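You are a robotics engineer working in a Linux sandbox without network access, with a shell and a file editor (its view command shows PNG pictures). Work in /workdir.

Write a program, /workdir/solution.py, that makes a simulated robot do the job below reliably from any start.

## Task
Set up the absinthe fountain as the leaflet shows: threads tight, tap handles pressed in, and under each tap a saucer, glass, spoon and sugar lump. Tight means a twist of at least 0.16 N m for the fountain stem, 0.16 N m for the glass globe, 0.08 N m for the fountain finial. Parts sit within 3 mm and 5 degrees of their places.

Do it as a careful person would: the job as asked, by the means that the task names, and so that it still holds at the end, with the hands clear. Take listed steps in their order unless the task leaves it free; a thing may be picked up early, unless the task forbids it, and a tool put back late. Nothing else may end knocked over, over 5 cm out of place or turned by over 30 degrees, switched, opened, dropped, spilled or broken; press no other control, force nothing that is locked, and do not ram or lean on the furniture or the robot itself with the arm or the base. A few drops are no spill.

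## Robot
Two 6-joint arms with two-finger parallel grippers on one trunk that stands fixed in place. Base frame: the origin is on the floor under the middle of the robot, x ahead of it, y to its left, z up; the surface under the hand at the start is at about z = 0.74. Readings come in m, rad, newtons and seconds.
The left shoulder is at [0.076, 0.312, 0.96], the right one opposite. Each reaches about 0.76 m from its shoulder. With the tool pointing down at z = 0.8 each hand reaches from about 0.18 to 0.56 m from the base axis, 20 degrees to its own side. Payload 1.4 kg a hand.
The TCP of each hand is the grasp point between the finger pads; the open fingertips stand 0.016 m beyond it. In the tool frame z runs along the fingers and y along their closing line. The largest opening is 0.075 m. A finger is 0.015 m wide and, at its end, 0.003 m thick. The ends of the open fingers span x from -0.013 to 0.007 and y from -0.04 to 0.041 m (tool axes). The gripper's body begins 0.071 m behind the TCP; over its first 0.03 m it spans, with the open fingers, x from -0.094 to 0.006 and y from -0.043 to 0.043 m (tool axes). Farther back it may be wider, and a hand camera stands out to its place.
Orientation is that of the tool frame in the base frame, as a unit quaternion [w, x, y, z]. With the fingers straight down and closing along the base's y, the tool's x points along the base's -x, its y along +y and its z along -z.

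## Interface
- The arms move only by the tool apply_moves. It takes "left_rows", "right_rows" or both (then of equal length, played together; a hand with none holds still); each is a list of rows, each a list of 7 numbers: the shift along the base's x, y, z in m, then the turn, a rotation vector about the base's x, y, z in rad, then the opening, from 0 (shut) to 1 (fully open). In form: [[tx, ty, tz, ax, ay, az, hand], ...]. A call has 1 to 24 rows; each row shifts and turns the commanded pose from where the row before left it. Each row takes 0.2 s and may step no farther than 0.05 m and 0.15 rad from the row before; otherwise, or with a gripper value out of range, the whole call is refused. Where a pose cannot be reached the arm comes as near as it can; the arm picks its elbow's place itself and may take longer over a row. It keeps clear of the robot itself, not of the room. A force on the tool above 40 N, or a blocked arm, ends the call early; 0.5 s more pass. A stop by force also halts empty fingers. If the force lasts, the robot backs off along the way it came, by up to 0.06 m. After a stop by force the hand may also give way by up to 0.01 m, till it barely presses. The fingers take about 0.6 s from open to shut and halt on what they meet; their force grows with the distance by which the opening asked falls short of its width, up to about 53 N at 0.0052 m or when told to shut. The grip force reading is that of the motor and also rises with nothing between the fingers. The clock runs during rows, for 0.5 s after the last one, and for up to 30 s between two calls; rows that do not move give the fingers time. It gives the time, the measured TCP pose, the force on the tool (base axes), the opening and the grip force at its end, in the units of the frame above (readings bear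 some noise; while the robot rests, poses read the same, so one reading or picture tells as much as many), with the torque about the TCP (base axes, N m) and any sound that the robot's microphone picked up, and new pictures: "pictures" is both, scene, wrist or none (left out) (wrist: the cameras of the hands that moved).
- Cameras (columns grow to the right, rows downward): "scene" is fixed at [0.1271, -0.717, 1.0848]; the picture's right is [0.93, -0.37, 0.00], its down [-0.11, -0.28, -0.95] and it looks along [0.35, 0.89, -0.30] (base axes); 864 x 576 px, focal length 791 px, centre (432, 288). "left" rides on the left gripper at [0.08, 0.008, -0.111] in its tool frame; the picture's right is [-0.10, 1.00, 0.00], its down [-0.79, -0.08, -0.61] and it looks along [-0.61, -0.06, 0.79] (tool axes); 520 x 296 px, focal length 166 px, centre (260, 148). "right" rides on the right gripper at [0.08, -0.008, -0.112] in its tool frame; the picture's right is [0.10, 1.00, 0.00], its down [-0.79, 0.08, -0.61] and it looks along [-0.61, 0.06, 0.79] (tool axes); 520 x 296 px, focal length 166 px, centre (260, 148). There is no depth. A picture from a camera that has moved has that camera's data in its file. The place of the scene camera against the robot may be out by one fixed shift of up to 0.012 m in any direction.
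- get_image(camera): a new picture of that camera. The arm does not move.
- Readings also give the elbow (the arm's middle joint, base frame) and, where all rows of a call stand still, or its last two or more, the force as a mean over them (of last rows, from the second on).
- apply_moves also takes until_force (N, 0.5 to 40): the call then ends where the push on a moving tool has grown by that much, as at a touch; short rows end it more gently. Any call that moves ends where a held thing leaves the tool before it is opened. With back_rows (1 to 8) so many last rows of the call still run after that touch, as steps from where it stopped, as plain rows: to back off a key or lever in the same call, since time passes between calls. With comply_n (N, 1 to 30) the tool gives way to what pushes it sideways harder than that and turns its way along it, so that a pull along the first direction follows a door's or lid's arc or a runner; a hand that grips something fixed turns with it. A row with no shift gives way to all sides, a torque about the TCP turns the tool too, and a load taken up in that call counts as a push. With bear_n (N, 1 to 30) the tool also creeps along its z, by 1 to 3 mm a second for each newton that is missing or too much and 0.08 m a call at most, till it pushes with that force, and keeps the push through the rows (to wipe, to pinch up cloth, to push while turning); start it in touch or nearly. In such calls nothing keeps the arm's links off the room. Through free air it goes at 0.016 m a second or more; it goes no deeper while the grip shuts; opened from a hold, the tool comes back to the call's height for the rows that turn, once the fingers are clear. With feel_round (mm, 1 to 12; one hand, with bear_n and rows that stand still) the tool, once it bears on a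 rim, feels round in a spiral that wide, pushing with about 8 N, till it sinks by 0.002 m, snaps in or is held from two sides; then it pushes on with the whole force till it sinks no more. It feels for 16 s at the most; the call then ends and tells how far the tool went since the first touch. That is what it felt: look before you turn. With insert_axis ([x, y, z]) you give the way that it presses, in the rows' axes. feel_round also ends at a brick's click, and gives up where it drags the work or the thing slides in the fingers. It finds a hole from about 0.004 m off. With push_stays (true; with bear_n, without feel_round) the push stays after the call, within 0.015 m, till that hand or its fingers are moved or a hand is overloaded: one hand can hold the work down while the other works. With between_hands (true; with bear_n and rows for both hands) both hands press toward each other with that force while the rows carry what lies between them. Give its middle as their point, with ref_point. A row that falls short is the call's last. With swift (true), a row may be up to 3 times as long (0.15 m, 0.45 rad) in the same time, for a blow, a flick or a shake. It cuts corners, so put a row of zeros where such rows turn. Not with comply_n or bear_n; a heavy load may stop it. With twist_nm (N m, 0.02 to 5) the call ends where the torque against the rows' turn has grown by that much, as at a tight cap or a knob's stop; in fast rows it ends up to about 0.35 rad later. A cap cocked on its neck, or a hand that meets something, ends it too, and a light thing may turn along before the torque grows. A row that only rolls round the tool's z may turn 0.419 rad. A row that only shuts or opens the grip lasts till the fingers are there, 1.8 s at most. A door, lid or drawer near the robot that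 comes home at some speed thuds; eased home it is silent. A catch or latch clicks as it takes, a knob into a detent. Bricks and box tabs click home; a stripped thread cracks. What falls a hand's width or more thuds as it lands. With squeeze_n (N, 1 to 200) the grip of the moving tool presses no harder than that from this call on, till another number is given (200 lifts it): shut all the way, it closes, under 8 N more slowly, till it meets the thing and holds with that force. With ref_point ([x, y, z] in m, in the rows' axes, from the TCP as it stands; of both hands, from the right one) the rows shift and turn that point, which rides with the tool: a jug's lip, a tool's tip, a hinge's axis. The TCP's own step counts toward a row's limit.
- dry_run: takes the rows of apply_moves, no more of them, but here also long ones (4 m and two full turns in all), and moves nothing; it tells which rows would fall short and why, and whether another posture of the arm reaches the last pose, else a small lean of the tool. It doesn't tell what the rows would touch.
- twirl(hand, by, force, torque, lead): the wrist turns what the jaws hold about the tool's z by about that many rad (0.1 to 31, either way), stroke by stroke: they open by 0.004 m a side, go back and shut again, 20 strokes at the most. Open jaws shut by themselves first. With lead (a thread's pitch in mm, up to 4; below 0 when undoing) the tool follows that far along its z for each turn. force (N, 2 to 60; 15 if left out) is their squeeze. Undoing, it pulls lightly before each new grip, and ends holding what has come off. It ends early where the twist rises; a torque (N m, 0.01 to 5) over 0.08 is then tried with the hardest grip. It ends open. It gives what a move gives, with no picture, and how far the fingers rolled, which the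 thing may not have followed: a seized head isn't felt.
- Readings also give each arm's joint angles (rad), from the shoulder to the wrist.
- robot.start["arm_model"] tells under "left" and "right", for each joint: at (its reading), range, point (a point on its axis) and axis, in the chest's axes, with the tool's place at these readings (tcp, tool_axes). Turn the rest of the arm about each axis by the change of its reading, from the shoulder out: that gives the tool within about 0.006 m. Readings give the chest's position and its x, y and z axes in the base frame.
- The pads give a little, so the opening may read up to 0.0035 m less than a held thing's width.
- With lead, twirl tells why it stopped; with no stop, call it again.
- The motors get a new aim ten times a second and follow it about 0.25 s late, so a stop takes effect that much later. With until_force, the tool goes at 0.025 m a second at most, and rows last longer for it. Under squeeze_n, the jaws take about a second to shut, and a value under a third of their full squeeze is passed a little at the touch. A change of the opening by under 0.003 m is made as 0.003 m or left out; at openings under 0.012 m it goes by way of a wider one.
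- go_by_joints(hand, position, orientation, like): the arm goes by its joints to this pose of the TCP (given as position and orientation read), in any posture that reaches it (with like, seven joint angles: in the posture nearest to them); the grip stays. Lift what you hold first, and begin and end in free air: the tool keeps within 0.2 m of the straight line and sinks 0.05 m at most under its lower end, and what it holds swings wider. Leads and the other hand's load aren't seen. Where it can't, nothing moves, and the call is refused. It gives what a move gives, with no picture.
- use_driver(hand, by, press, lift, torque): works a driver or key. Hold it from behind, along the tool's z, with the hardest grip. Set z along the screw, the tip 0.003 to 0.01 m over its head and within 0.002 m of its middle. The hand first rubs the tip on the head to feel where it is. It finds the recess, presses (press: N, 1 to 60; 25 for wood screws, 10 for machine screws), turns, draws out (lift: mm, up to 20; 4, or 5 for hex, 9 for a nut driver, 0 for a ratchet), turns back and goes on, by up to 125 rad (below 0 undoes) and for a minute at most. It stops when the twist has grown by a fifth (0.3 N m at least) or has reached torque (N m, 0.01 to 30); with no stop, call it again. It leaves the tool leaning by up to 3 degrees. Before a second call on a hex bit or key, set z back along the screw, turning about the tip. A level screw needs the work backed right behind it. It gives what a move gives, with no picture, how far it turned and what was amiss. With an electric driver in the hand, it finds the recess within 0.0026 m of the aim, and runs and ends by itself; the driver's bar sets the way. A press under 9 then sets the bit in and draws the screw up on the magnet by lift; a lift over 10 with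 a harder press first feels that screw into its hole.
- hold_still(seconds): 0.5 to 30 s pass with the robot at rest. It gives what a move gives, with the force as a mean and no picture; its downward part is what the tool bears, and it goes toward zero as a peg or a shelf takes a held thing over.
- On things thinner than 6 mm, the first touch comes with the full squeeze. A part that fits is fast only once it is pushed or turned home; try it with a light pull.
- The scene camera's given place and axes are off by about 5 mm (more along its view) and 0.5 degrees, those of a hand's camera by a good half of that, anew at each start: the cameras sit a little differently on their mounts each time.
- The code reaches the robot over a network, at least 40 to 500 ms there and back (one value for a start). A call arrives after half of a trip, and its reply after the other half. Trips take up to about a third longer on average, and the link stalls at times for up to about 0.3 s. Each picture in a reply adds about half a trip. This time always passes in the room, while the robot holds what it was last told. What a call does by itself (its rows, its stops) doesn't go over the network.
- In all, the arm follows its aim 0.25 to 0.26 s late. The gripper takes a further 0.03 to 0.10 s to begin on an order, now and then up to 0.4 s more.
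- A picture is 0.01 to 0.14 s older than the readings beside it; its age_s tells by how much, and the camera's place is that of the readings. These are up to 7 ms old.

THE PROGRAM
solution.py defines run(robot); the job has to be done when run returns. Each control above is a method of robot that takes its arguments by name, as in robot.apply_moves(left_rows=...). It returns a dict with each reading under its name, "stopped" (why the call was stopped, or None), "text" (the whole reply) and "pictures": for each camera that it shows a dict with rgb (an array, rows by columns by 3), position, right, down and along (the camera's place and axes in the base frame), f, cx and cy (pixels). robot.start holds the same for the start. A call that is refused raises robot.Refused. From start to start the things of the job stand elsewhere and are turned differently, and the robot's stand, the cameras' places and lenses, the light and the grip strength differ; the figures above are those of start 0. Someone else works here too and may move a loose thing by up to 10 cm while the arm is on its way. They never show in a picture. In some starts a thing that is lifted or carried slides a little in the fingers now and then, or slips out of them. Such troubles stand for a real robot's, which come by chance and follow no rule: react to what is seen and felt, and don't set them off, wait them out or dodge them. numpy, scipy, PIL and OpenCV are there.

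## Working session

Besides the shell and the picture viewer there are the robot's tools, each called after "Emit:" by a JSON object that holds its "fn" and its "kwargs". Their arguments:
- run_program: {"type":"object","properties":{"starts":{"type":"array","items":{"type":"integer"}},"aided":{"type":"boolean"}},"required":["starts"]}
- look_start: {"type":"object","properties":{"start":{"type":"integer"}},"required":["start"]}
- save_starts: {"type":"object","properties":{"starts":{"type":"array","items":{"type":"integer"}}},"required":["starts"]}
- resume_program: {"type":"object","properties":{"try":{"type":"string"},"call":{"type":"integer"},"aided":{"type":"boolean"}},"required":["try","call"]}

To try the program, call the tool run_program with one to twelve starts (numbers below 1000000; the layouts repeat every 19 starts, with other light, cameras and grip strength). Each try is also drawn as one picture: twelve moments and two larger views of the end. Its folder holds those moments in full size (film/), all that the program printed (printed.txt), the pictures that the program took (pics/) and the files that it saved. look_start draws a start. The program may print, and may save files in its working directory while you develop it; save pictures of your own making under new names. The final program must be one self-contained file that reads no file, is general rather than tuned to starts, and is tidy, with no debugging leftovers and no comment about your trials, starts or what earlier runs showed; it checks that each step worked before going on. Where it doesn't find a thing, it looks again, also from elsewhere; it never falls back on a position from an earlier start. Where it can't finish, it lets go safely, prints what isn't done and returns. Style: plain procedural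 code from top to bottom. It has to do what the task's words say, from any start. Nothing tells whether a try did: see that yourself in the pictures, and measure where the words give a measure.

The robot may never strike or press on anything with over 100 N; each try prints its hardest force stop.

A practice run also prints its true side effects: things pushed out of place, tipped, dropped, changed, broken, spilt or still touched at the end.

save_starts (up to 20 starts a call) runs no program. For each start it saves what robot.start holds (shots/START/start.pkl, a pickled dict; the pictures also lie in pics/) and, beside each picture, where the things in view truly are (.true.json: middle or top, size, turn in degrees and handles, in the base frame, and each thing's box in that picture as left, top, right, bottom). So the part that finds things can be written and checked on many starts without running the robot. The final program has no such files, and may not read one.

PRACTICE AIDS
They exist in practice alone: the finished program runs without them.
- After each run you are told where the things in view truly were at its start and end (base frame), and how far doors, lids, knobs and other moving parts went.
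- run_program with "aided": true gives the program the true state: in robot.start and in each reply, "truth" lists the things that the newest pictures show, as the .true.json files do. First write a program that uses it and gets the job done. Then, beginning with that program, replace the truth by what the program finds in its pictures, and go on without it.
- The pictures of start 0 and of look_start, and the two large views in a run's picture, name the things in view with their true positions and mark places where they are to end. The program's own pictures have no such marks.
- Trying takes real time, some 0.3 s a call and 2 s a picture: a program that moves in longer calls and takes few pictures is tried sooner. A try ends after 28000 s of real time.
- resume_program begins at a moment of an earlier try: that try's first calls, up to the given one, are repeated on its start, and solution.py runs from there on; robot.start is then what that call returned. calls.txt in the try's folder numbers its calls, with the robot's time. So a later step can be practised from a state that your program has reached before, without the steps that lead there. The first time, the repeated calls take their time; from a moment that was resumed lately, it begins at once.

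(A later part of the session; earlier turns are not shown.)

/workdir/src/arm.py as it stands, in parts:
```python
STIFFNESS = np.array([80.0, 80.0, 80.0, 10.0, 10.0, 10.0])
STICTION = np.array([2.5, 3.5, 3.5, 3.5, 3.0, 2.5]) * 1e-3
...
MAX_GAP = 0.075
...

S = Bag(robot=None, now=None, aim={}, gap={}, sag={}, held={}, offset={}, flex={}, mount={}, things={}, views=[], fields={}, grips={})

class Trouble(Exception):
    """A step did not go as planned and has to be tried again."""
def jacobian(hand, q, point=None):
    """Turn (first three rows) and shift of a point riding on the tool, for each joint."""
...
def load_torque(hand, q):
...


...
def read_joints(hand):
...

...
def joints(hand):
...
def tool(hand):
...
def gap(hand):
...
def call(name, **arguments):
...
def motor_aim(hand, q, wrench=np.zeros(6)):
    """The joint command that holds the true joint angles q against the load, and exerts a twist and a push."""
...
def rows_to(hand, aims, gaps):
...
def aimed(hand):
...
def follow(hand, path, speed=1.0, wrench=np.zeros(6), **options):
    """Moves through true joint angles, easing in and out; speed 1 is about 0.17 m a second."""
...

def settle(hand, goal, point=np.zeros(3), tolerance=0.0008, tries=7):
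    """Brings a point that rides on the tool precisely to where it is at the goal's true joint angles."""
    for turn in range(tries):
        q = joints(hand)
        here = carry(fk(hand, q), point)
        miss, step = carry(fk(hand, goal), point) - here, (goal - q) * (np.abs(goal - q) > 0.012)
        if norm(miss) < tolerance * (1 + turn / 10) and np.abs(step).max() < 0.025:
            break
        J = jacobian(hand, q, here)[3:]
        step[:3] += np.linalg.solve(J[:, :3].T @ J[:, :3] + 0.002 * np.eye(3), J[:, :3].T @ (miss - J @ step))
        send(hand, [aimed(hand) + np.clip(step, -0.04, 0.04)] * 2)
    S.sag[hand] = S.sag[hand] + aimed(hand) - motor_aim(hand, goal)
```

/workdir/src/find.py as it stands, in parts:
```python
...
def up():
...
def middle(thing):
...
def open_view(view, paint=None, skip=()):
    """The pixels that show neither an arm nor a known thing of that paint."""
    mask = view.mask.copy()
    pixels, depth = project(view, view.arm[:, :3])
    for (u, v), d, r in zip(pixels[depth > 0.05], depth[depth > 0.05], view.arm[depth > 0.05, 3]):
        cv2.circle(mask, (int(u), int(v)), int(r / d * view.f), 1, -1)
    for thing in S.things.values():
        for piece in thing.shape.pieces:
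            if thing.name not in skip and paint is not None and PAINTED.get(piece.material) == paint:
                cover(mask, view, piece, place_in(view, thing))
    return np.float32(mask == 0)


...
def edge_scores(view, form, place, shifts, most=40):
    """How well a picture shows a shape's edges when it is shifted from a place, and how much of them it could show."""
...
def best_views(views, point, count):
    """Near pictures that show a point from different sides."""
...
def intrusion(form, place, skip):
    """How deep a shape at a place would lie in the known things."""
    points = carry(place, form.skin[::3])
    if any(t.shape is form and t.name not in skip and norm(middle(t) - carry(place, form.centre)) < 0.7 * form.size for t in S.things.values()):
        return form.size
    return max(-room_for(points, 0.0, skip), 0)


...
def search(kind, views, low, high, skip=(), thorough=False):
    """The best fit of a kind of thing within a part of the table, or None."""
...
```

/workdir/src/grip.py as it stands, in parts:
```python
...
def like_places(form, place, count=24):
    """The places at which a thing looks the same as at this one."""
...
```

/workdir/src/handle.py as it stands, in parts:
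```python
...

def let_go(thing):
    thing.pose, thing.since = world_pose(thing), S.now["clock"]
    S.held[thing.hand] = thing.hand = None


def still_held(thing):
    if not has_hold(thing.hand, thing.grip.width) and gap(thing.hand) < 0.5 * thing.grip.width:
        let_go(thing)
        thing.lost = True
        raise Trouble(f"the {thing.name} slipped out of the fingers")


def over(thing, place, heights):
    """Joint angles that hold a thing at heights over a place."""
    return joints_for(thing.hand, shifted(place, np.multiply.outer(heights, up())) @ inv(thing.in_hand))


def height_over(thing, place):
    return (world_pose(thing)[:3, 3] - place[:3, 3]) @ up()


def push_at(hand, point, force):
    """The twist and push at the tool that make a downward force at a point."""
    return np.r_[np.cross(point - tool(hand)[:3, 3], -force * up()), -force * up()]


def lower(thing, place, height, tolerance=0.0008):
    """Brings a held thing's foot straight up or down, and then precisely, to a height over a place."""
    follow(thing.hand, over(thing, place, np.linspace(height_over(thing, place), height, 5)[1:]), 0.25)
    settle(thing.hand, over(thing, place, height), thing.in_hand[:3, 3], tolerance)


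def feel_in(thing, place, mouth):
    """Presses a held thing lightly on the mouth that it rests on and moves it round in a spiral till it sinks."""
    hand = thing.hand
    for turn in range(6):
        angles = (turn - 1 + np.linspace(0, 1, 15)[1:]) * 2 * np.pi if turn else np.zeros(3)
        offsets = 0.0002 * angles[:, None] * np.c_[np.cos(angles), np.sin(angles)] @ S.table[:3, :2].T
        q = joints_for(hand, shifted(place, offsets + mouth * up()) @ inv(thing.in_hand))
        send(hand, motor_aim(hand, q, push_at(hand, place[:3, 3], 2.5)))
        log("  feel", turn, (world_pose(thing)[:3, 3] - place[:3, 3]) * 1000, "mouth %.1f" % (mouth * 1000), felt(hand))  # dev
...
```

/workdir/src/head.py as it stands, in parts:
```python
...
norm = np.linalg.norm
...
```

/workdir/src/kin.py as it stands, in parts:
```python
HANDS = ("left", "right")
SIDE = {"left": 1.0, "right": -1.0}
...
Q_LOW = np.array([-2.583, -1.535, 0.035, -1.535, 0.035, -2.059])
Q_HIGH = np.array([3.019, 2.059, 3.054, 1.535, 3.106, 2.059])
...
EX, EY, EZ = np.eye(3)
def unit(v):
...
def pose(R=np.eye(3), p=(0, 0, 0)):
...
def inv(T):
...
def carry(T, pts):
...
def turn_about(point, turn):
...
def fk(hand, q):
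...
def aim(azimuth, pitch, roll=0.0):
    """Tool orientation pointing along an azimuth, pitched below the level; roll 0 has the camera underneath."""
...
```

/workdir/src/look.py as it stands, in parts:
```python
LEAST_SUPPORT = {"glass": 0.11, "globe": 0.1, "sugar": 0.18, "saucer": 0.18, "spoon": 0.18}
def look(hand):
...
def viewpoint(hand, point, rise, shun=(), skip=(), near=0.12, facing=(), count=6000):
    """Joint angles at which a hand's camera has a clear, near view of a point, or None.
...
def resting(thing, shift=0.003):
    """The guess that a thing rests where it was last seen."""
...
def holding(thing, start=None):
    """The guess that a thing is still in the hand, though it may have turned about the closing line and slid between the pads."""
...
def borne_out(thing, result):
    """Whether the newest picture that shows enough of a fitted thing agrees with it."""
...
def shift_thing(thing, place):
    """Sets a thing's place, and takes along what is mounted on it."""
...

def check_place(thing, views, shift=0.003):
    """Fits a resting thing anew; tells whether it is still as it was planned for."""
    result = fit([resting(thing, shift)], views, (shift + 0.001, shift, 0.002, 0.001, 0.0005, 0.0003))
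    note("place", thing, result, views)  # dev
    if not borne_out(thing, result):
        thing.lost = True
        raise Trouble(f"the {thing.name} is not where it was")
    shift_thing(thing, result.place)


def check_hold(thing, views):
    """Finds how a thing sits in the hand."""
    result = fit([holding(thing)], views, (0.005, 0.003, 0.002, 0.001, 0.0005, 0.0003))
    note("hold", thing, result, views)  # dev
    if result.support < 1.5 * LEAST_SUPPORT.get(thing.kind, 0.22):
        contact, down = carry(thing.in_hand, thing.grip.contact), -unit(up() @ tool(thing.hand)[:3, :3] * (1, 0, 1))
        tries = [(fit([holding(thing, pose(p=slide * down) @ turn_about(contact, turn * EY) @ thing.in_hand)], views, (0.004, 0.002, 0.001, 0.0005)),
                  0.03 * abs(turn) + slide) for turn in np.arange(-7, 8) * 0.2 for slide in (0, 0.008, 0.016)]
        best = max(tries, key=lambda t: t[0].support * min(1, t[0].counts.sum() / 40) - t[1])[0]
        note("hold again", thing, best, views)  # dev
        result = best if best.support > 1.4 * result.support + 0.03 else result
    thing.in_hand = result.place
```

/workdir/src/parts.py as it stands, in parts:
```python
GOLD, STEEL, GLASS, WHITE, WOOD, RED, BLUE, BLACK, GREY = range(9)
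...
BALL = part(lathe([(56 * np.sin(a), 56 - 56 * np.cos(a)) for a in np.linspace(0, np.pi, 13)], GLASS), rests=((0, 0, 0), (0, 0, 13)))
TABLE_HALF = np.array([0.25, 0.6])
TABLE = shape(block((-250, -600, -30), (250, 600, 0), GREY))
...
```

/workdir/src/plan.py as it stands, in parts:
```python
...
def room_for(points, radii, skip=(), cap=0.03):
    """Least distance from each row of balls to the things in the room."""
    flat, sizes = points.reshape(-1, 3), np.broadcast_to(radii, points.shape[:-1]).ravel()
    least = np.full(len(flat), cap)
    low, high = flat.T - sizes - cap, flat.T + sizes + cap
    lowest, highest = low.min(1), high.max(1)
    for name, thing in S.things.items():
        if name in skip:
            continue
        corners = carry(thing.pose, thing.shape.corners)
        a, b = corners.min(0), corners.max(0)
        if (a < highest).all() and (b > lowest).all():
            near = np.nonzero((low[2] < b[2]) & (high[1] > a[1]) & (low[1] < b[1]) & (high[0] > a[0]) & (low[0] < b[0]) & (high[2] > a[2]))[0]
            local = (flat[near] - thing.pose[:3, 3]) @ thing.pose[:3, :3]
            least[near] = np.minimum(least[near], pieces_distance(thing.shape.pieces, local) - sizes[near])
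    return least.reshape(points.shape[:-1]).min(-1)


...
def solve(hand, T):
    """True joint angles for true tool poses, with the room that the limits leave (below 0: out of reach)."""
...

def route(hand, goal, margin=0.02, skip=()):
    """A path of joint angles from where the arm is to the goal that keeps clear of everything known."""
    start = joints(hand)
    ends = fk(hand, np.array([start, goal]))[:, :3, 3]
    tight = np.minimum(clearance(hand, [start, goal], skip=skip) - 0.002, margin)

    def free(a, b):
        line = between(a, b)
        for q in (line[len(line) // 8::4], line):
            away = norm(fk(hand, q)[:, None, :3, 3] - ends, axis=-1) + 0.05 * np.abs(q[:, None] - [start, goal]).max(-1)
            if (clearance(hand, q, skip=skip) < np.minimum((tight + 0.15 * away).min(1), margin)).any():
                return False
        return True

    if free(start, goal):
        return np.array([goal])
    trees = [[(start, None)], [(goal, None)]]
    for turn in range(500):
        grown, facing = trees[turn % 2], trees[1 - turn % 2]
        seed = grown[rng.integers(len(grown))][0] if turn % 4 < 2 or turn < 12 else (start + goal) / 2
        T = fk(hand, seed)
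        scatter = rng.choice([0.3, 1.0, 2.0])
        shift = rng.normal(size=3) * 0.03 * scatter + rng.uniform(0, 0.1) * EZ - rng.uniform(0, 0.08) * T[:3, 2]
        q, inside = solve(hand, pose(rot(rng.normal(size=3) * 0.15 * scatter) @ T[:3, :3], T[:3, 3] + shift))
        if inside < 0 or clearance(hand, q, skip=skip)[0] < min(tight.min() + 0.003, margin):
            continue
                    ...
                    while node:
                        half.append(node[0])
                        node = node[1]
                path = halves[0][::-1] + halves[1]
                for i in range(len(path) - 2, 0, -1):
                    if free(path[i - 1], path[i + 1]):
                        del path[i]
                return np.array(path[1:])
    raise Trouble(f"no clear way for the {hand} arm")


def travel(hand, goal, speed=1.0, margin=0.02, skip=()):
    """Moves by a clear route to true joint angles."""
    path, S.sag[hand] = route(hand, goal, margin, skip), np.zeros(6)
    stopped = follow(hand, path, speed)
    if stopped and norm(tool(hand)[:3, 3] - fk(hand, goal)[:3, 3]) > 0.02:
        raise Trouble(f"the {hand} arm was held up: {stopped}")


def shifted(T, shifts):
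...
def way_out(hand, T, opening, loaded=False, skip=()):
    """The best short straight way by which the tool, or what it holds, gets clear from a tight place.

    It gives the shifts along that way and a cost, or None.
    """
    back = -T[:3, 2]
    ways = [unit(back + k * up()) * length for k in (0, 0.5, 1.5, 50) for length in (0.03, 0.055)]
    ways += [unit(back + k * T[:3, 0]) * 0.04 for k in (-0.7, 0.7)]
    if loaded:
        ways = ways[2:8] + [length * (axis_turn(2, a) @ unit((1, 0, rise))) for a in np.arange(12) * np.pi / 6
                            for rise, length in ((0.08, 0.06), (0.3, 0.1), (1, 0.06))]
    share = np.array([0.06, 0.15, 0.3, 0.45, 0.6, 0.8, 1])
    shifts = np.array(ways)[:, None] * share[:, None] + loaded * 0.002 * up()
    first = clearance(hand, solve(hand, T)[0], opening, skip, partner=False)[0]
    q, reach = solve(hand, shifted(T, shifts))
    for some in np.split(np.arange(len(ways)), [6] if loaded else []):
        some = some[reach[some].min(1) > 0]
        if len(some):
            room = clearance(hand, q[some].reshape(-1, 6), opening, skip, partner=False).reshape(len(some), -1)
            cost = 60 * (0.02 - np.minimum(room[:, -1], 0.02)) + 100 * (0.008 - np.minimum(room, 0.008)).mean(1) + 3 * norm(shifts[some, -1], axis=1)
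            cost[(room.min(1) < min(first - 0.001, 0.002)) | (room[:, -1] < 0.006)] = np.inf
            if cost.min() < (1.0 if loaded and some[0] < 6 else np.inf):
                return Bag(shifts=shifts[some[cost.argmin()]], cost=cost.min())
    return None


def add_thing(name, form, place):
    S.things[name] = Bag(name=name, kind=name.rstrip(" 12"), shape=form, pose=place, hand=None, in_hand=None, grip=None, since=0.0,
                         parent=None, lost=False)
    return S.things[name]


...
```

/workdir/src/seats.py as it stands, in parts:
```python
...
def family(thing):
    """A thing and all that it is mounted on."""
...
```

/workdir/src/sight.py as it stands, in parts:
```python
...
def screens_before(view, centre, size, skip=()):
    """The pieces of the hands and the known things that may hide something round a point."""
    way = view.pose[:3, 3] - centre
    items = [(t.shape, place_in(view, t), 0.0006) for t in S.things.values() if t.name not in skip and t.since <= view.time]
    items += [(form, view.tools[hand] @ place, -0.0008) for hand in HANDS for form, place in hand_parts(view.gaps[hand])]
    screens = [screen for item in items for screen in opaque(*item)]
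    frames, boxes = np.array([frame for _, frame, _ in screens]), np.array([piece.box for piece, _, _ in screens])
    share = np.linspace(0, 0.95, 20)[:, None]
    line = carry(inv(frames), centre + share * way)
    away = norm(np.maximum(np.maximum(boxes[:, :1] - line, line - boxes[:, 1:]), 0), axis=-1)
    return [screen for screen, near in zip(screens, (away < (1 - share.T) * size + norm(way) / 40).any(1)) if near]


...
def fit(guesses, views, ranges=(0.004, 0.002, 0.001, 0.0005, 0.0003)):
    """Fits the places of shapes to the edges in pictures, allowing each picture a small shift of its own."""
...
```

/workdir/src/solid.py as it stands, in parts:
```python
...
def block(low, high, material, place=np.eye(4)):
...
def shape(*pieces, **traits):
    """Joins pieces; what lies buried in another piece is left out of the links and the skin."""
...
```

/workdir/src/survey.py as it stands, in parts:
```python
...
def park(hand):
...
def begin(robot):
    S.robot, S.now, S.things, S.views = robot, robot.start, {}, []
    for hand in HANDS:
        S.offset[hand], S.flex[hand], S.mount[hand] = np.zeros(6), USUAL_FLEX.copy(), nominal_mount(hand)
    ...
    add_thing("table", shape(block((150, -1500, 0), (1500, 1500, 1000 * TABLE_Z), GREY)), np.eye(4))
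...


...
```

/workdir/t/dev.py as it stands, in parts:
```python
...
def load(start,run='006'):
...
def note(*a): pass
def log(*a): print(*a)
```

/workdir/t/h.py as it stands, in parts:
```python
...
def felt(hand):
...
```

View /workdir/t/a.png

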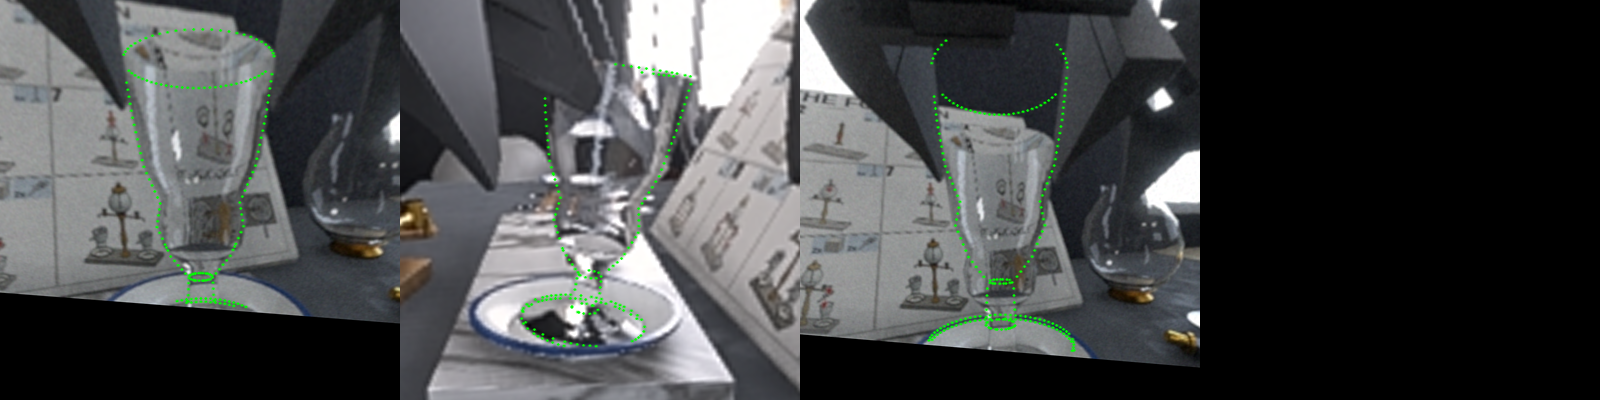

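```bash
cd /workdir; cat > t/s3.py <<'EOF'
exec(open('/workdir/t/dev.py').read())
np.set_printoptions(precision=1)
C=pickle.load(open('/workdir/runs/024_start3/calls.pkl','rb'))
prev=None
rows=[]
for i,(n,name,k,o,aim_) in enumerate(C[:-1]):
    if name!='apply_moves' or 'left_rows' not in k: continue
    S.now=o;S.aim=C[i+1][4];h='left';q=read_joints(h)
    tq=STIFFNESS*(aimed(h)-q);J=jacobian(h,q);w=1/(STIFFNESS*STICTION)
    F=np.linalg.lstsq(J[3:].T*w[:,None],tq*w)[0];W=np.linalg.solve(J.T,tq)
    if n%3==0 or 76<n<93: print(n,-F,-W[3:],np.round(-W[:3]*100),'rep',np.array(o['left_force']),np.round(np.array(o['left_moment'])*100))
EOF
python3 t/s3.py | head -48
```

```text
3 [ 0.1  0.3 -0.2] [-23.9  -5.4  -0.8] [ 106. -402. -543.] rep [-2.3 -0.2 -0.5] [-7. -2.  0.]
6 [ 0.  -0.2 -0.1] [3.  1.6 0.8] [-42.  40.  78.] rep [1.2 0.2 0.5] [-4.  0.  0.]
9 [-0.2 -0.1 -0.3] [2.8 1.3 0.1] [-33.  46.  79.] rep [-1.9  0.2  0.8] [ 1. -1. -1.]
15 [ 0.3 -0.5  0.3] [ 8.   2.7 -0.7] [-60. 130. 195.] rep [1.1 0.2 0.7] [-5. -2. -2.]
27 [-0.5 -0.2 -0.6] [-0.3 -0.9 -3.7] [ 20. -53.   2.] rep [ 0.5 -0.5  1. ] [2. 5. 4.]
30 [ 0.2  0.4 -1.4] [ 1.1 -1.3 -2.1] [25.  9. 28.] rep [ 0.1  0.7 -2.4] [1. 5. 4.]
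33 [ 1.7  0.3 -2. ] [ 1.8 -0.2 -4.7] [ 19. -47.  -6.] rep [-0.5  1.  -1.4] [-5.  7.  0.]
36 [ 0.6 -0.  -1.2] [-0.1  0.6 -4.4] [  3. -72. -25.] rep [ 0.   0.1 -2.4] [-2.  5.  3.]
39 [-0.7 -0.4 -0.4] [-1.1  0.3 -0.6] [ -8. -13. -14.] rep [-0.1 -0.1  0.1] [-1.  8.  0.]
42 [-0.8 -0.1  0.3] [ 0.1 -1.5  0.4] [18. 23. 32.] rep [0.5 0.  0.3] [3. 0. 1.]
51 [-0.6 -0.4  0.3] [0.2 0.5 0.6] [-14.  17.  -9.] rep [-1.3 -0.6  0.6] [5. 0. 0.]
54 [-2.8 -1.7  2.1] [-4.6 -2.7  1.8] [ 20. -29.  -5.] rep [-1.6 -1.   0.5] [ 3.  1. -4.]
57 [-1.5 -0.8  1.4] [-6.2 -4.8  1.5] [ 58. -70.  17.] rep [-2.1 -0.3 -0.3] [ 0.  0. -5.]
60 [ 0.3  0.3 -0.5] [ 0.3 -0.  -0.5] [4. 1. 4.] rep [-1.1 -0.1  0.8] [ 2. -2. -3.]
63 [ 0.9  0.6 -1.2] [ 5.8  4.2 -1.1] [-55.  76.  -9.] rep [-1.6 -0.1  0.5] [ 4. -2.  0.]
66 [ 0.9  0.6 -0.6] [-2.3 -1.9 -0.6] [ 36. -51.   9.] rep [-0.2 -0.6  0. ] [ 1. -1.  4.]
77 [ 2.4 -0.7 -2. ] [ 0.6 -1.5 -3.7] [ -5. -59.  19.] rep [ 0.7 -0.7 -0.6] [-2. -7.  0.]
78 [-1.8  1.   2.9] [-1.6 -1.4  4.4] [37. 36. 33.] rep [-0.4  0.6  3.2] [3. 3. 3.]
79 [-2.5  1.1  6.3] [-3.5 -0.7  5.3] [ 12. -31.  31.] rep [-0.6  0.1  5.5] [ 0. -2. -1.]
80 [-3.1  1.1  8.4] [-3.7  0.1  7.8] [  5. -19.  17.] rep [-0.3 -1.4  6.4] [ 0. -5. -1.]
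81 [-2.   0.2  9.6] [-2.6  0.4  8.3] [-14. -34.   1.] rep [-0.7 -0.1  7.5] [ -3. -13.  -1.]
82 [-0.5 -0.3 10.4] [-1.4 -0.8  8.8] [ -9. -42.  13.] rep [-0.2  0.5  8.7] [ -8. -18.   1.]
83 [-0.  -0.  -2.1] [ 0.   0.  -2.1] [ 0.  1. -0.] rep [0.8 0.4 3.4] [ 5.  2. -1.]
84 [ 1.  -0.4 -0.7] [ 0.1 -1.4 -2. ] [ -1. -38.  21.] rep [-0.9  0.7  3.1] [-3. -4. -1.]
85 [ 5.2 -1.9 -1.8] [ 4.3 -2.9 -3. ] [  1. -36.  19.] rep [-0.8 -0.2  4.4] [-5. -1. -1.]
88 [ 7.6 -3.1 -3.8] [ 6.7 -4.  -5.1] [  0. -37.  19.] rep [ 0.9 -0.9  3.2] [-6. -8. -1.]
89 [ 8.  -3.4 -4.3] [ 5.4 -4.1 -8.1] [ -21. -110.   23.] rep [0.3 0.1 3.3] [ -4. -13.  -2.]
90 [ 7.8 -3.7 -4.9] [ 6.6 -3.8 -6.4] [-11. -47.   6.] rep [-0.1 -0.4  1.1] [ -6. -12.  -3.]
91 [ 2.9 -1.8  1. ] [ 3.2 -2.2  2.1] [10. 29.  7.] rep [-0.4 -0.5  7.1] [-2. -8.  0.]
92 [ 8.8 -4.1  0.4] [ 8.1 -3.5 -2.2] [-30. -62.  -3.] rep [-0.7  0.   8.8] [-9. -6. -3.]
93 [14.1 -6.1 -0.7] [12.1 -5.6 -8.2] [ -66. -177.    5.] rep [-0.5  0.9 10. ] [-11. -14.  -2.]
96 [-2.7  1.2 -0.2] [-2.7 -1.4  0.7] [38. 21. 36.] rep [-0.7  1.1 -1.5] [-3. -1. -1.]
99 [-8.   2.8  4. ] [-6.1  2.9  9.2] [ 37. 127. -10.] rep [-0.2  1.1  1.2] [-1.  0.  0.]
102 [-5.7  2.   2. ] [-4.3  2.7  5.7] [ 19.  92. -14.] rep [-0.3  0.4 -1.5] [ 2. -2. -6.]
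105 [-4.8  1.6  2.2] [-3.8  2.7  3.8] [ -3.  44. -18.] rep [-0.2  0.7 -0.6] [ 1.  4. -1.]
```

```bash
cd /workdir; cat > t/s3.py <<'EOF'
exec(open('/workdir/t/dev.py').read())
np.set_printoptions(precision=1)
C=pickle.load(open('/workdir/runs/024_start3/calls.pkl','rb'))
for i,(n,name,k,o,aim_) in enumerate(C[:-1]):
    if name!='apply_moves' or 'left_rows' not in k: continue
    S.now=o;S.aim=C[i+1][4];h='left';q=read_joints(h)
    if 76<n<100: print(n,np.degrees(q),np.degrees(aimed(h)-q),np.array(k['left_rows'])[:,:6].sum(0)*1000,o['stopped'] and 'stop')
print(np.degrees(Q_LOW),np.degrees(Q_HIGH))
EOF
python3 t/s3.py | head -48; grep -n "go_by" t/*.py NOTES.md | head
```

```text
77 [ 21.6   4.8 148.4 -36.2  91.3   0.1] [-0.2 -0.5 -0.3  0.1 -0.3 -0. ] [-3.3  1.3 -0.4  5.2 13.3 -0.1] None
78 [ 21.7   8.5 149.3 -44.5  91.5   0.1] [-0.3  0.8  0.5  1.7 -0.5 -0. ] [ -0.8   0.2 -21.8   1.    2.6   0. ] None
79 [ 21.6   8.8 150.  -46.1  91.4   0.1] [-0.3  1.5  0.8  5.4 -0.4 -0. ] [-12.1   5.7 -18.6  25.3  64.7   2.4] None
80 [ 21.4   8.8 149.9 -45.8  91.1   0.2] [-0.2  2.1  1.2  7.3 -0.1 -0.1] [ -8.9   4.2 -12.7  20.2  52.1   1.8] None
81 [ 21.6   9.1 149.8 -46.   91.4   0.3] [-0.2  2.4  1.7  9.8  0.4 -0.2] [-10.5   4.4 -13.   28.1  51.8   5.4] None
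82 [ 21.5   9.2 149.9 -45.7  91.5   0.4] [-0.3  2.7  2.2 11.9  0.3 -0.3] [-10.8   5.5 -11.1  20.1  51.5   3.3] None
83 [ 21.6   8.7 149.9 -46.   91.6   0.5] [ 0.  -0.6 -0.5 -2.5  0.  -0. ] [-11.3   5.1 -10.3  19.8  50.9   1.8] stop
84 [ 21.7   9.1 149.8 -46.3  91.8   0.7] [-0.2 -0.3 -0.1  0.1 -0.2 -0.2] [ -7.    3.8 -15.2  21.2  53.7   2.2] None
85 [ 21.5   9.4 149.5 -46.1  91.7   0.6] [-0.2 -0.3  0.7  2.2 -0.1 -0.1] [ -7.7   4.3 -12.7  19.3  49.3   2.8] None
88 [ 21.4   7.5 150.1 -43.7  91.5   0.7] [-0.3 -0.7  0.8  2.1  0.1 -0.2] [-5.9  3.7  2.7  4.8 12.4  3.3] None
89 [ 21.3   5.9 150.7 -41.6  91.4   0.7] [-0.4 -1.   0.3  2.3  0.2 -0.2] [-2.7  2.4  4.4  2.7  7.   3.3] None
90 [ 21.    5.5 149.9 -39.6  90.9   0.7] [-0.3 -1.   0.6  1.7  0.7 -0.2] [0.5 1.2 0.5 3.7 9.7 3.4] None
91 [ 21.    9.7 150.9 -48.7  91.1   1. ] [-0.2  0.6  1.2  3.6  0.5 -0.5] [ -0.7   0.2 -22.6   0.8   2.2   0. ] None
92 [ 20.8  11.2 150.9 -51.2  90.9   1. ] [-0.1  0.4  2.1  7.7  0.7 -0.5] [-11.9   5.2 -18.7  23.6  62.4   1.6] None
93 [ 20.9  11.4 151.4 -51.9  90.9   1. ] [-0.2 -0.1  2.6 10.6  0.7 -0.5] [-11.6   4.7 -10.3  18.1  48.1   0.7] None
94 [ 20.5  13.9 154.6 -37.6  91.3   0.5] [ 0.  -0.5 -0.4 -1.8  0.  -0. ] [-8.6  3.8 -6.3 14.  37.2  1.4] stop
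95 [ 21.1  12.  154.2 -39.9  91.2   0.5] [ 0.2 -0.9 -0.5 -1.8  0.1 -0. ] [ 13.2 -10.6  22.9 -31.5 -82.5 -14.5] None
96 [ 21.7   9.1 152.9 -40.9  91.8   0.7] [-0.3 -0.2 -0.6 -3.1 -0.5 -0.2] [ 18.6  -7.4  29.4 -37.9 -97.1  -0.4] None
97 [ 21.3  10.5 152.1 -43.9  91.5   0.6] [-0.3  0.1 -0.9 -2.4 -0.2 -0.1] [  9.5  -1.5   2.8 -10.4 -26.7   5.1] None
98 [ 21.1  10.7 151.6 -45.9  91.4   0.5] [-0.1  0.4 -0.7 -2.6 -0.  -0. ] [  6.9  -2.4   6.8 -13.6 -35.3   0.7] None
99 [ 20.9  14.7 152.4 -51.   91.2   0.5] [ 0.1  1.  -0.7 -2.8  0.1 -0. ] [ -0.6   0.1 -16.7   0.6   1.6   0. ] None
[-148.   -87.9    2.   -87.9    2.  -118. ] [173.  118.  175.   87.9 178.  118. ]
```

```bash
cd /workdir; python3 - <<'EOF'
def sub(p,*pairs):
    s=open(p).read()
    for a,b in pairs:
        assert s.count(a)==1,(p,a,s.count(a))
        s=s.replace(a,b)
    open(p,'w').write(s)
open('t/ed.py','w').write('''def sub(p,*pairs):
    p='/workdir/src/'+p+'.py' if '/' not in p else p
    s=open(p).read()
    for a,b in pairs:
        assert s.count(a)==1,(p,a,s.count(a))
        s=s.replace(a,b)
    open(p,'w').write(s)
def func(p,name,text):
    import re
    p='/workdir/src/'+p+'.py';s=open(p).read()
    m=re.search(r'^def %s\\(.*?(?=^\\S|\\Z)'%name,s,re.S|re.M);assert m,name
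    s=s[:m.start()]+(text.strip('\\n')+'\\n\\n\\n' if text else '')+s[m.end():]
    open(p,'w').write(s.rstrip('\\n')+'\\n')
''')
EOF
python3 - <<'EOF'
exec(open('/workdir/t/ed.py').read())
sub('arm',('''S = Bag(robot=None, now=None, aim={}, gap={}, sag={}, held={}, offset={}, flex={}, mount={}, things={}, views=[], fields={}, grips={})''',
'''S = Bag(robot=None, now=None, table=None, aim={}, gap={}, sag={}, held={}, offset={}, flex={}, mount={}, things={}, fields={}, grips={},
        adrift=set())'''))
func('arm','send','''
def let_go(thing):
    thing.pose, thing.since = tool(thing.hand) @ thing.in_hand, S.now["clock"]
    S.held[thing.hand] = thing.hand = None


def lose(thing, why):
    if thing.hand:
        let_go(thing)
    thing.lost = True
    raise Trouble(f"the {thing.name} {why}")


def send(hand, aims, gaps=None, **options):
    """Plays a list of joint commands, one for each row; tells why it stopped early, if it did."""
    gaps = S.gap[hand] if gaps is None else np.asarray(gaps, float)
    rows, poses = rows_to(hand, np.atleast_2d(aims), gaps)
    call("apply_moves", **{hand + "_rows": rows.tolist()}, pictures="none", **options)
    S.aim[hand], S.gap[hand] = poses[-1], float(np.ravel(gaps)[-1])
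    stopped, held = S.now["stopped"] or "fell short" * ("short" in S.now["text"]), S.held[hand]
    if stopped:
        q = read_joints(hand)
        S.aim[hand], S.sag[hand] = fk(hand, q - S.now[hand + "_force"] @ jacobian(hand, q)[3:] / STIFFNESS), np.zeros(6)
        S.adrift.add(hand)
    if held and ("left the tool" in stopped or gap(hand) < min(0.4 * held.grip.width, 0.004)):
        lose(held, "slipped out of the fingers")
    return stopped


def find_aim(hand):
    """A stop resets an arm's command; in free air that command can be told from where the arm hangs."""
    if hand in S.adrift:
        q = read_joints(hand)
        S.aim[hand] = fk(hand, q - load_torque(hand, q) / STIFFNESS)
        S.adrift.remove(hand)


def held_back(hand, point):
    """How far a point on the tool is kept from where the command and the load would put it."""
    q = read_joints(hand)
    return jacobian(hand, q, carry(fk(hand, q), point))[3:] @ (aimed(hand) + load_torque(hand, q) / STIFFNESS - q)
''')
func('arm','settle','''
def settle(hand, goal, point=np.zeros(3), tolerance=0.0008, tries=7):
    """Brings a point that rides on the tool precisely to where it is at the goal's true joint angles; gives up if something is in the way."""
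    for turn in range(tries):
        q = joints(hand)
        here = carry(fk(hand, q), point)
        miss, step = carry(fk(hand, goal), point) - here, (goal - q) * (np.abs(goal - q) > 0.012)
        if norm(miss) < tolerance * (1 + turn / 10) and np.abs(step).max() < 0.025:
            break
        if held_back(hand, point) @ unit(miss) > 0.011:
            log("  settle blocked", miss * 1000, held_back(hand, point) * 1000, felt(hand))  # dev
            follow(hand, q, 0.25)
            return False
        J = jacobian(hand, q, here)[3:]
        step[:3] += np.linalg.solve(J[:, :3].T @ J[:, :3] + 0.002 * np.eye(3), J[:, :3].T @ (miss - J @ step))
        send(hand, [aimed(hand) + np.clip(step, -0.04, 0.04)] * 2)
    S.sag[hand] = S.sag[hand] + aimed(hand) - motor_aim(hand, goal)
    return True
''')
sub('plan',('''        if name in skip:
            continue''','''        if name in skip or thing.lost:
            continue'''),
('''    for turn in range(500):''','''    for turn in range(200):'''),
('''    raise Trouble(f"no clear way for the {hand} arm")
''','''    return None
'''),
('''def route(hand, goal, margin=0.02, skip=()):
    """A path of joint angles from where the arm is to the goal that keeps clear of everything known."""''','''def route(hand, goal, margin, skip):
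    """A path of joint angles from where the arm is to the goal that keeps clear of everything known, or None."""'''),
('''    path, S.sag[hand] = route(hand, goal, margin, skip), np.zeros(6)
''','''    find_aim(hand)
    paths = (route(hand, goal, share * margin, skip) for share in (1, 0.65, 0.4))
    path, S.sag[hand] = next((path for path in paths if path is not None), None), np.zeros(6)
    if path is None:
        raise Trouble(f"no clear way for the {hand} arm")
'''),
('''parent=None, lost=False)''','''parent=None, lost=False, misses=0, off=np.zeros(3))'''))
sub('sight',('''if t.name not in skip and t.since <= view.time]''','''if t.name not in skip and t.since <= view.time and not t.lost]'''))
sub('find',('''            if thing.name not in skip and paint is not None''','''            if thing.name not in skip and not thing.lost and paint is not None'''),
('''t.shape is form and t.name not in skip and norm''','''t.shape is form and t.name not in skip and not t.lost and norm'''))
sub('survey',('''    S.robot, S.now, S.things, S.views = robot, robot.start, {}, []''','''    S.robot, S.now, S.things, S.fields, S.adrift = robot, robot.start, {}, {}, set()'''))
func('look','check_place','''
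def check_place(thing, views, shift=0.003):
    """Fits a resting thing anew."""
    result = fit([resting(thing, shift)], views, (shift + 0.001, shift, 0.002, 0.001, 0.0005, 0.0003))
    note("place", thing, result, views)  # dev
    if not borne_out(thing, result):
        lose(family(thing)[-1], "is not where it was")
    shift_thing(thing, result.place)
''')
func('look','check_hold','''
def hold_scan(thing, views):
    """Likely ways for a thing to sit in the fingers after it has turned and slid, each with how far-fetched it is."""
    contact, down = carry(thing.in_hand, thing.grip.contact), -unit(up() @ tool(thing.hand)[:3, :3] * (1, 0, 1))
    turns = np.linspace(-1.3, 1.3, 2 * int(np.clip(thing.shape.size / 0.0025, 12, 24)) + 1)
    side = np.linspace(-1, 1, 41) * min(0.04, thing.shape.size)
    slides = np.stack(np.meshgrid(side, 0, side, indexing="ij"), -1)[:, 0]
    starts = [turn_about(contact, turn * EY) @ thing.in_hand for turn in turns]
    sums = np.array([sum(edge_scores(view, thing.shape, view.tools[thing.hand] @ start, slides @ view.tools[thing.hand][:3, :3].T, 70)
                         for view in views) for start in starts])
    odd = 0.03 * np.abs(turns)[:, None, None] + 0.3 * norm(slides, axis=-1) + 1.5 * norm(slides - np.maximum(slides @ down, 0)[..., None] * down, axis=-1)
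    scores = sums[:, 0] / (sums[:, 1] + 3000) - 0.6 * odd
    peaks = np.argwhere(scores == ndimage.maximum_filter(scores, 5))
    return [(shifted(starts[k], slides[i, j]), odd[k, i, j]) for k, i, j in peaks[np.argsort(-scores[tuple(peaks.T)])[:6]]]


def check_hold(thing, views):
    """Finds how a thing sits in the hand."""
    grip, contact = thing.grip, carry(thing.in_hand, thing.grip.contact)
    result = fit([holding(thing)], views, (0.005, 0.003, 0.002, 0.001, 0.0005, 0.0003))
    note("hold", thing, result, views)  # dev
    loosened = abs(gap(thing.hand) - grip.width) > 0.0006
    if loosened or result.support < 0.33:
        tries = [(fit([holding(thing, start)], views, (0.003, 0.002, 0.001, 0.0005, 0.0003)), odd) for start, odd in hold_scan(thing, views)]
        merit, best = max(((t.support * min(1, t.counts.sum() / 40) - odd, t) for t, odd in tries), key=lambda pair: pair[0])
        if merit > (1.05 if loosened else 1.25) * result.support + 0.01:
            note("hold again", thing, best, views)  # dev
            result = best
    thing.in_hand, grip.contact, grip.width = result.place, carry(inv(result.place), contact), gap(thing.hand)
    grip.opening = min(max(grip.opening, grip.width + 0.007), MAX_GAP)


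def glance(point, count, size):
    """New pictures of a point on the table from several sides, with the hands kept clear of whatever may stand round it."""
    views, ways = [], []
    hands = sorted(HANDS, key=lambda hand: (bool(S.held[hand]), abs(point[1] - 0.3 * SIDE[hand])))
    for rise in np.resize([0.8, 1.2, 0.6], count):
        add_thing("unknown", KEEP_OFF, pose(S.table[:3, :3], point + (size - 0.02) * up()))
        goals = ((hand, viewpoint(hand, point, rise, ways, ["unknown"], 0.18)) for hand in hands)
        hand, goal = next(((hand, goal) for hand, goal in goals if goal is not None), (None, None))
        del S.things["unknown"]
        if hand:
            travel(hand, goal, margin=0.04)
            views.append(look(hand))
            ways.append(views[-1].pose[:3, 3] - point)
    return views


def relocate(thing):
    """Looks for a lost thing round its last place, and then farther and farther off."""
    spot, views = carry(inv(S.table), middle(thing))[:2], []
    for hand in HANDS:
        if not S.held[hand]:
            park(hand)
    for reach in (0.12, 0.25, 1.3)[min(thing.misses // 2, 2):]:
        low, high = np.clip([spot - reach, spot + reach], -TABLE_HALF - 0.02, TABLE_HALF + 0.02)
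        xs, ys = (np.linspace(a, b, 2 * int(np.ceil((b - a) / 0.26)) + 1)[1::2] for a, b in zip(low, high))
        for y, x in product(ys, xs):
            views += glance(carry(S.table, np.array([x, y, 0.02])), 4 if reach < 0.2 else 2, min(2 * thing.shape.size, 0.15))
        for thorough in (False, True):
            result = search(thing.kind, views, low, high, [thing.name], thorough)
            S.fields.clear()
            if result:  # dev
                note("found %.2f" % result.score, thing, result, best_views(views, carry(result.start, thing.shape.centre), 8))  # dev
            if result and result.score > 1.3 * LEAST_SUPPORT.get(thing.kind, 0.22):
                shift_thing(thing, min(like_places(thing.shape, result.place), key=lambda place: norm(place - thing.pose)))
                thing.lost, thing.misses = False, thing.misses + 1
                return
    raise Trouble(f"the {thing.name} cannot be found")
''')
sub('parts',('''TABLE_HALF = ''','''KEEP_OFF = shape(block((-130, -130, -200), (130, 130, 0), GREY))
TABLE_HALF = '''))
EOF
cat t/g1.py | head -30
```

```text
exec(open('/workdir/t/dev.py').read())
STEPS=[('stem','plinth',at(z=20)),('bar','stem',at(z=210)),('washer','bar',at(z=18.4)),('globe','bar',at(z=21.4)),('handle 1','bar',at(86,0,8.7)),('handle 2','bar',at(-86,0,8.7)),
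('guard','globe',at(z=18.6)),('finial','lid',at(z=28)),('lid','globe',at(z=132.4)),('saucer 1','plinth',at(117.5,0,17)),('saucer 2','plinth',at(-117.5,0,17)),('glass 1','saucer 1',at(z=4.3)),('glass 2','saucer 2',at(z=4.3)),
('spoon 1','glass 1',at(z=124.5,turn=(0,0,90))),('spoon 2','glass 2',at(z=124.5,turn=(0,0,90))),('sugar 1','spoon 1',at(z=2)),('sugar 2','spoon 2',at(z=2))]
def desc(m,w):
    T=w.place@m.grip.frame;return '%.0f'%np.degrees(np.arcsin(-T[2,2]))
def prep(s):
    found(s);pl=S.things['plinth']
    if pl.pose[1,0]>0: pl.pose=pl.pose@at(turn=(0,0,180))
if __name__=='__main__':
  for s in eval(sys.argv[1]):
    prep(s)
    for n,p,seat in STEPS:
        t=S.things[n];par=S.things[p];t0=time.time()
        if n=='lid': del S.things['finial'];t.kind='crowned lid';t.shape=SHAPES[t.kind]
        if len(sys.argv)<3 or n.rstrip(' 12') in sys.argv[2:]:
            goal=seat_site(t,par,seat);out=[];worst=0
            for k in range(4):
                m=plan_move(t,goal)
                if not m: out.append('NONE');worst=99;break
                out.append('%s c%.1f z%.0f p%s/%s'%(m.hand[0],m.cost,m.grip.contact[2]*1000,desc(m,m.start),desc(m,m.end)));t.pose=m.end.place;worst=max(worst,m.cost)
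                if m.site is goal: out[-1]+=' +%.0f'%(1000*(t.pose[2,3]-goal.origin[2]));break
                out[-1]+=' @%.2f,%.2f%s'%(*middle(t)[:2],'u' if t.pose[2,2]>.9 else 'l')
            if worst>float(os.environ.get('W',0)) or len(out)>2: print('%2d %-9s %4.1fs %s'%(s,n,time.time()-t0,' => '.join(out)));sys.stdout.flush()
        t.pose=par.pose@seat;t.parent=par
```

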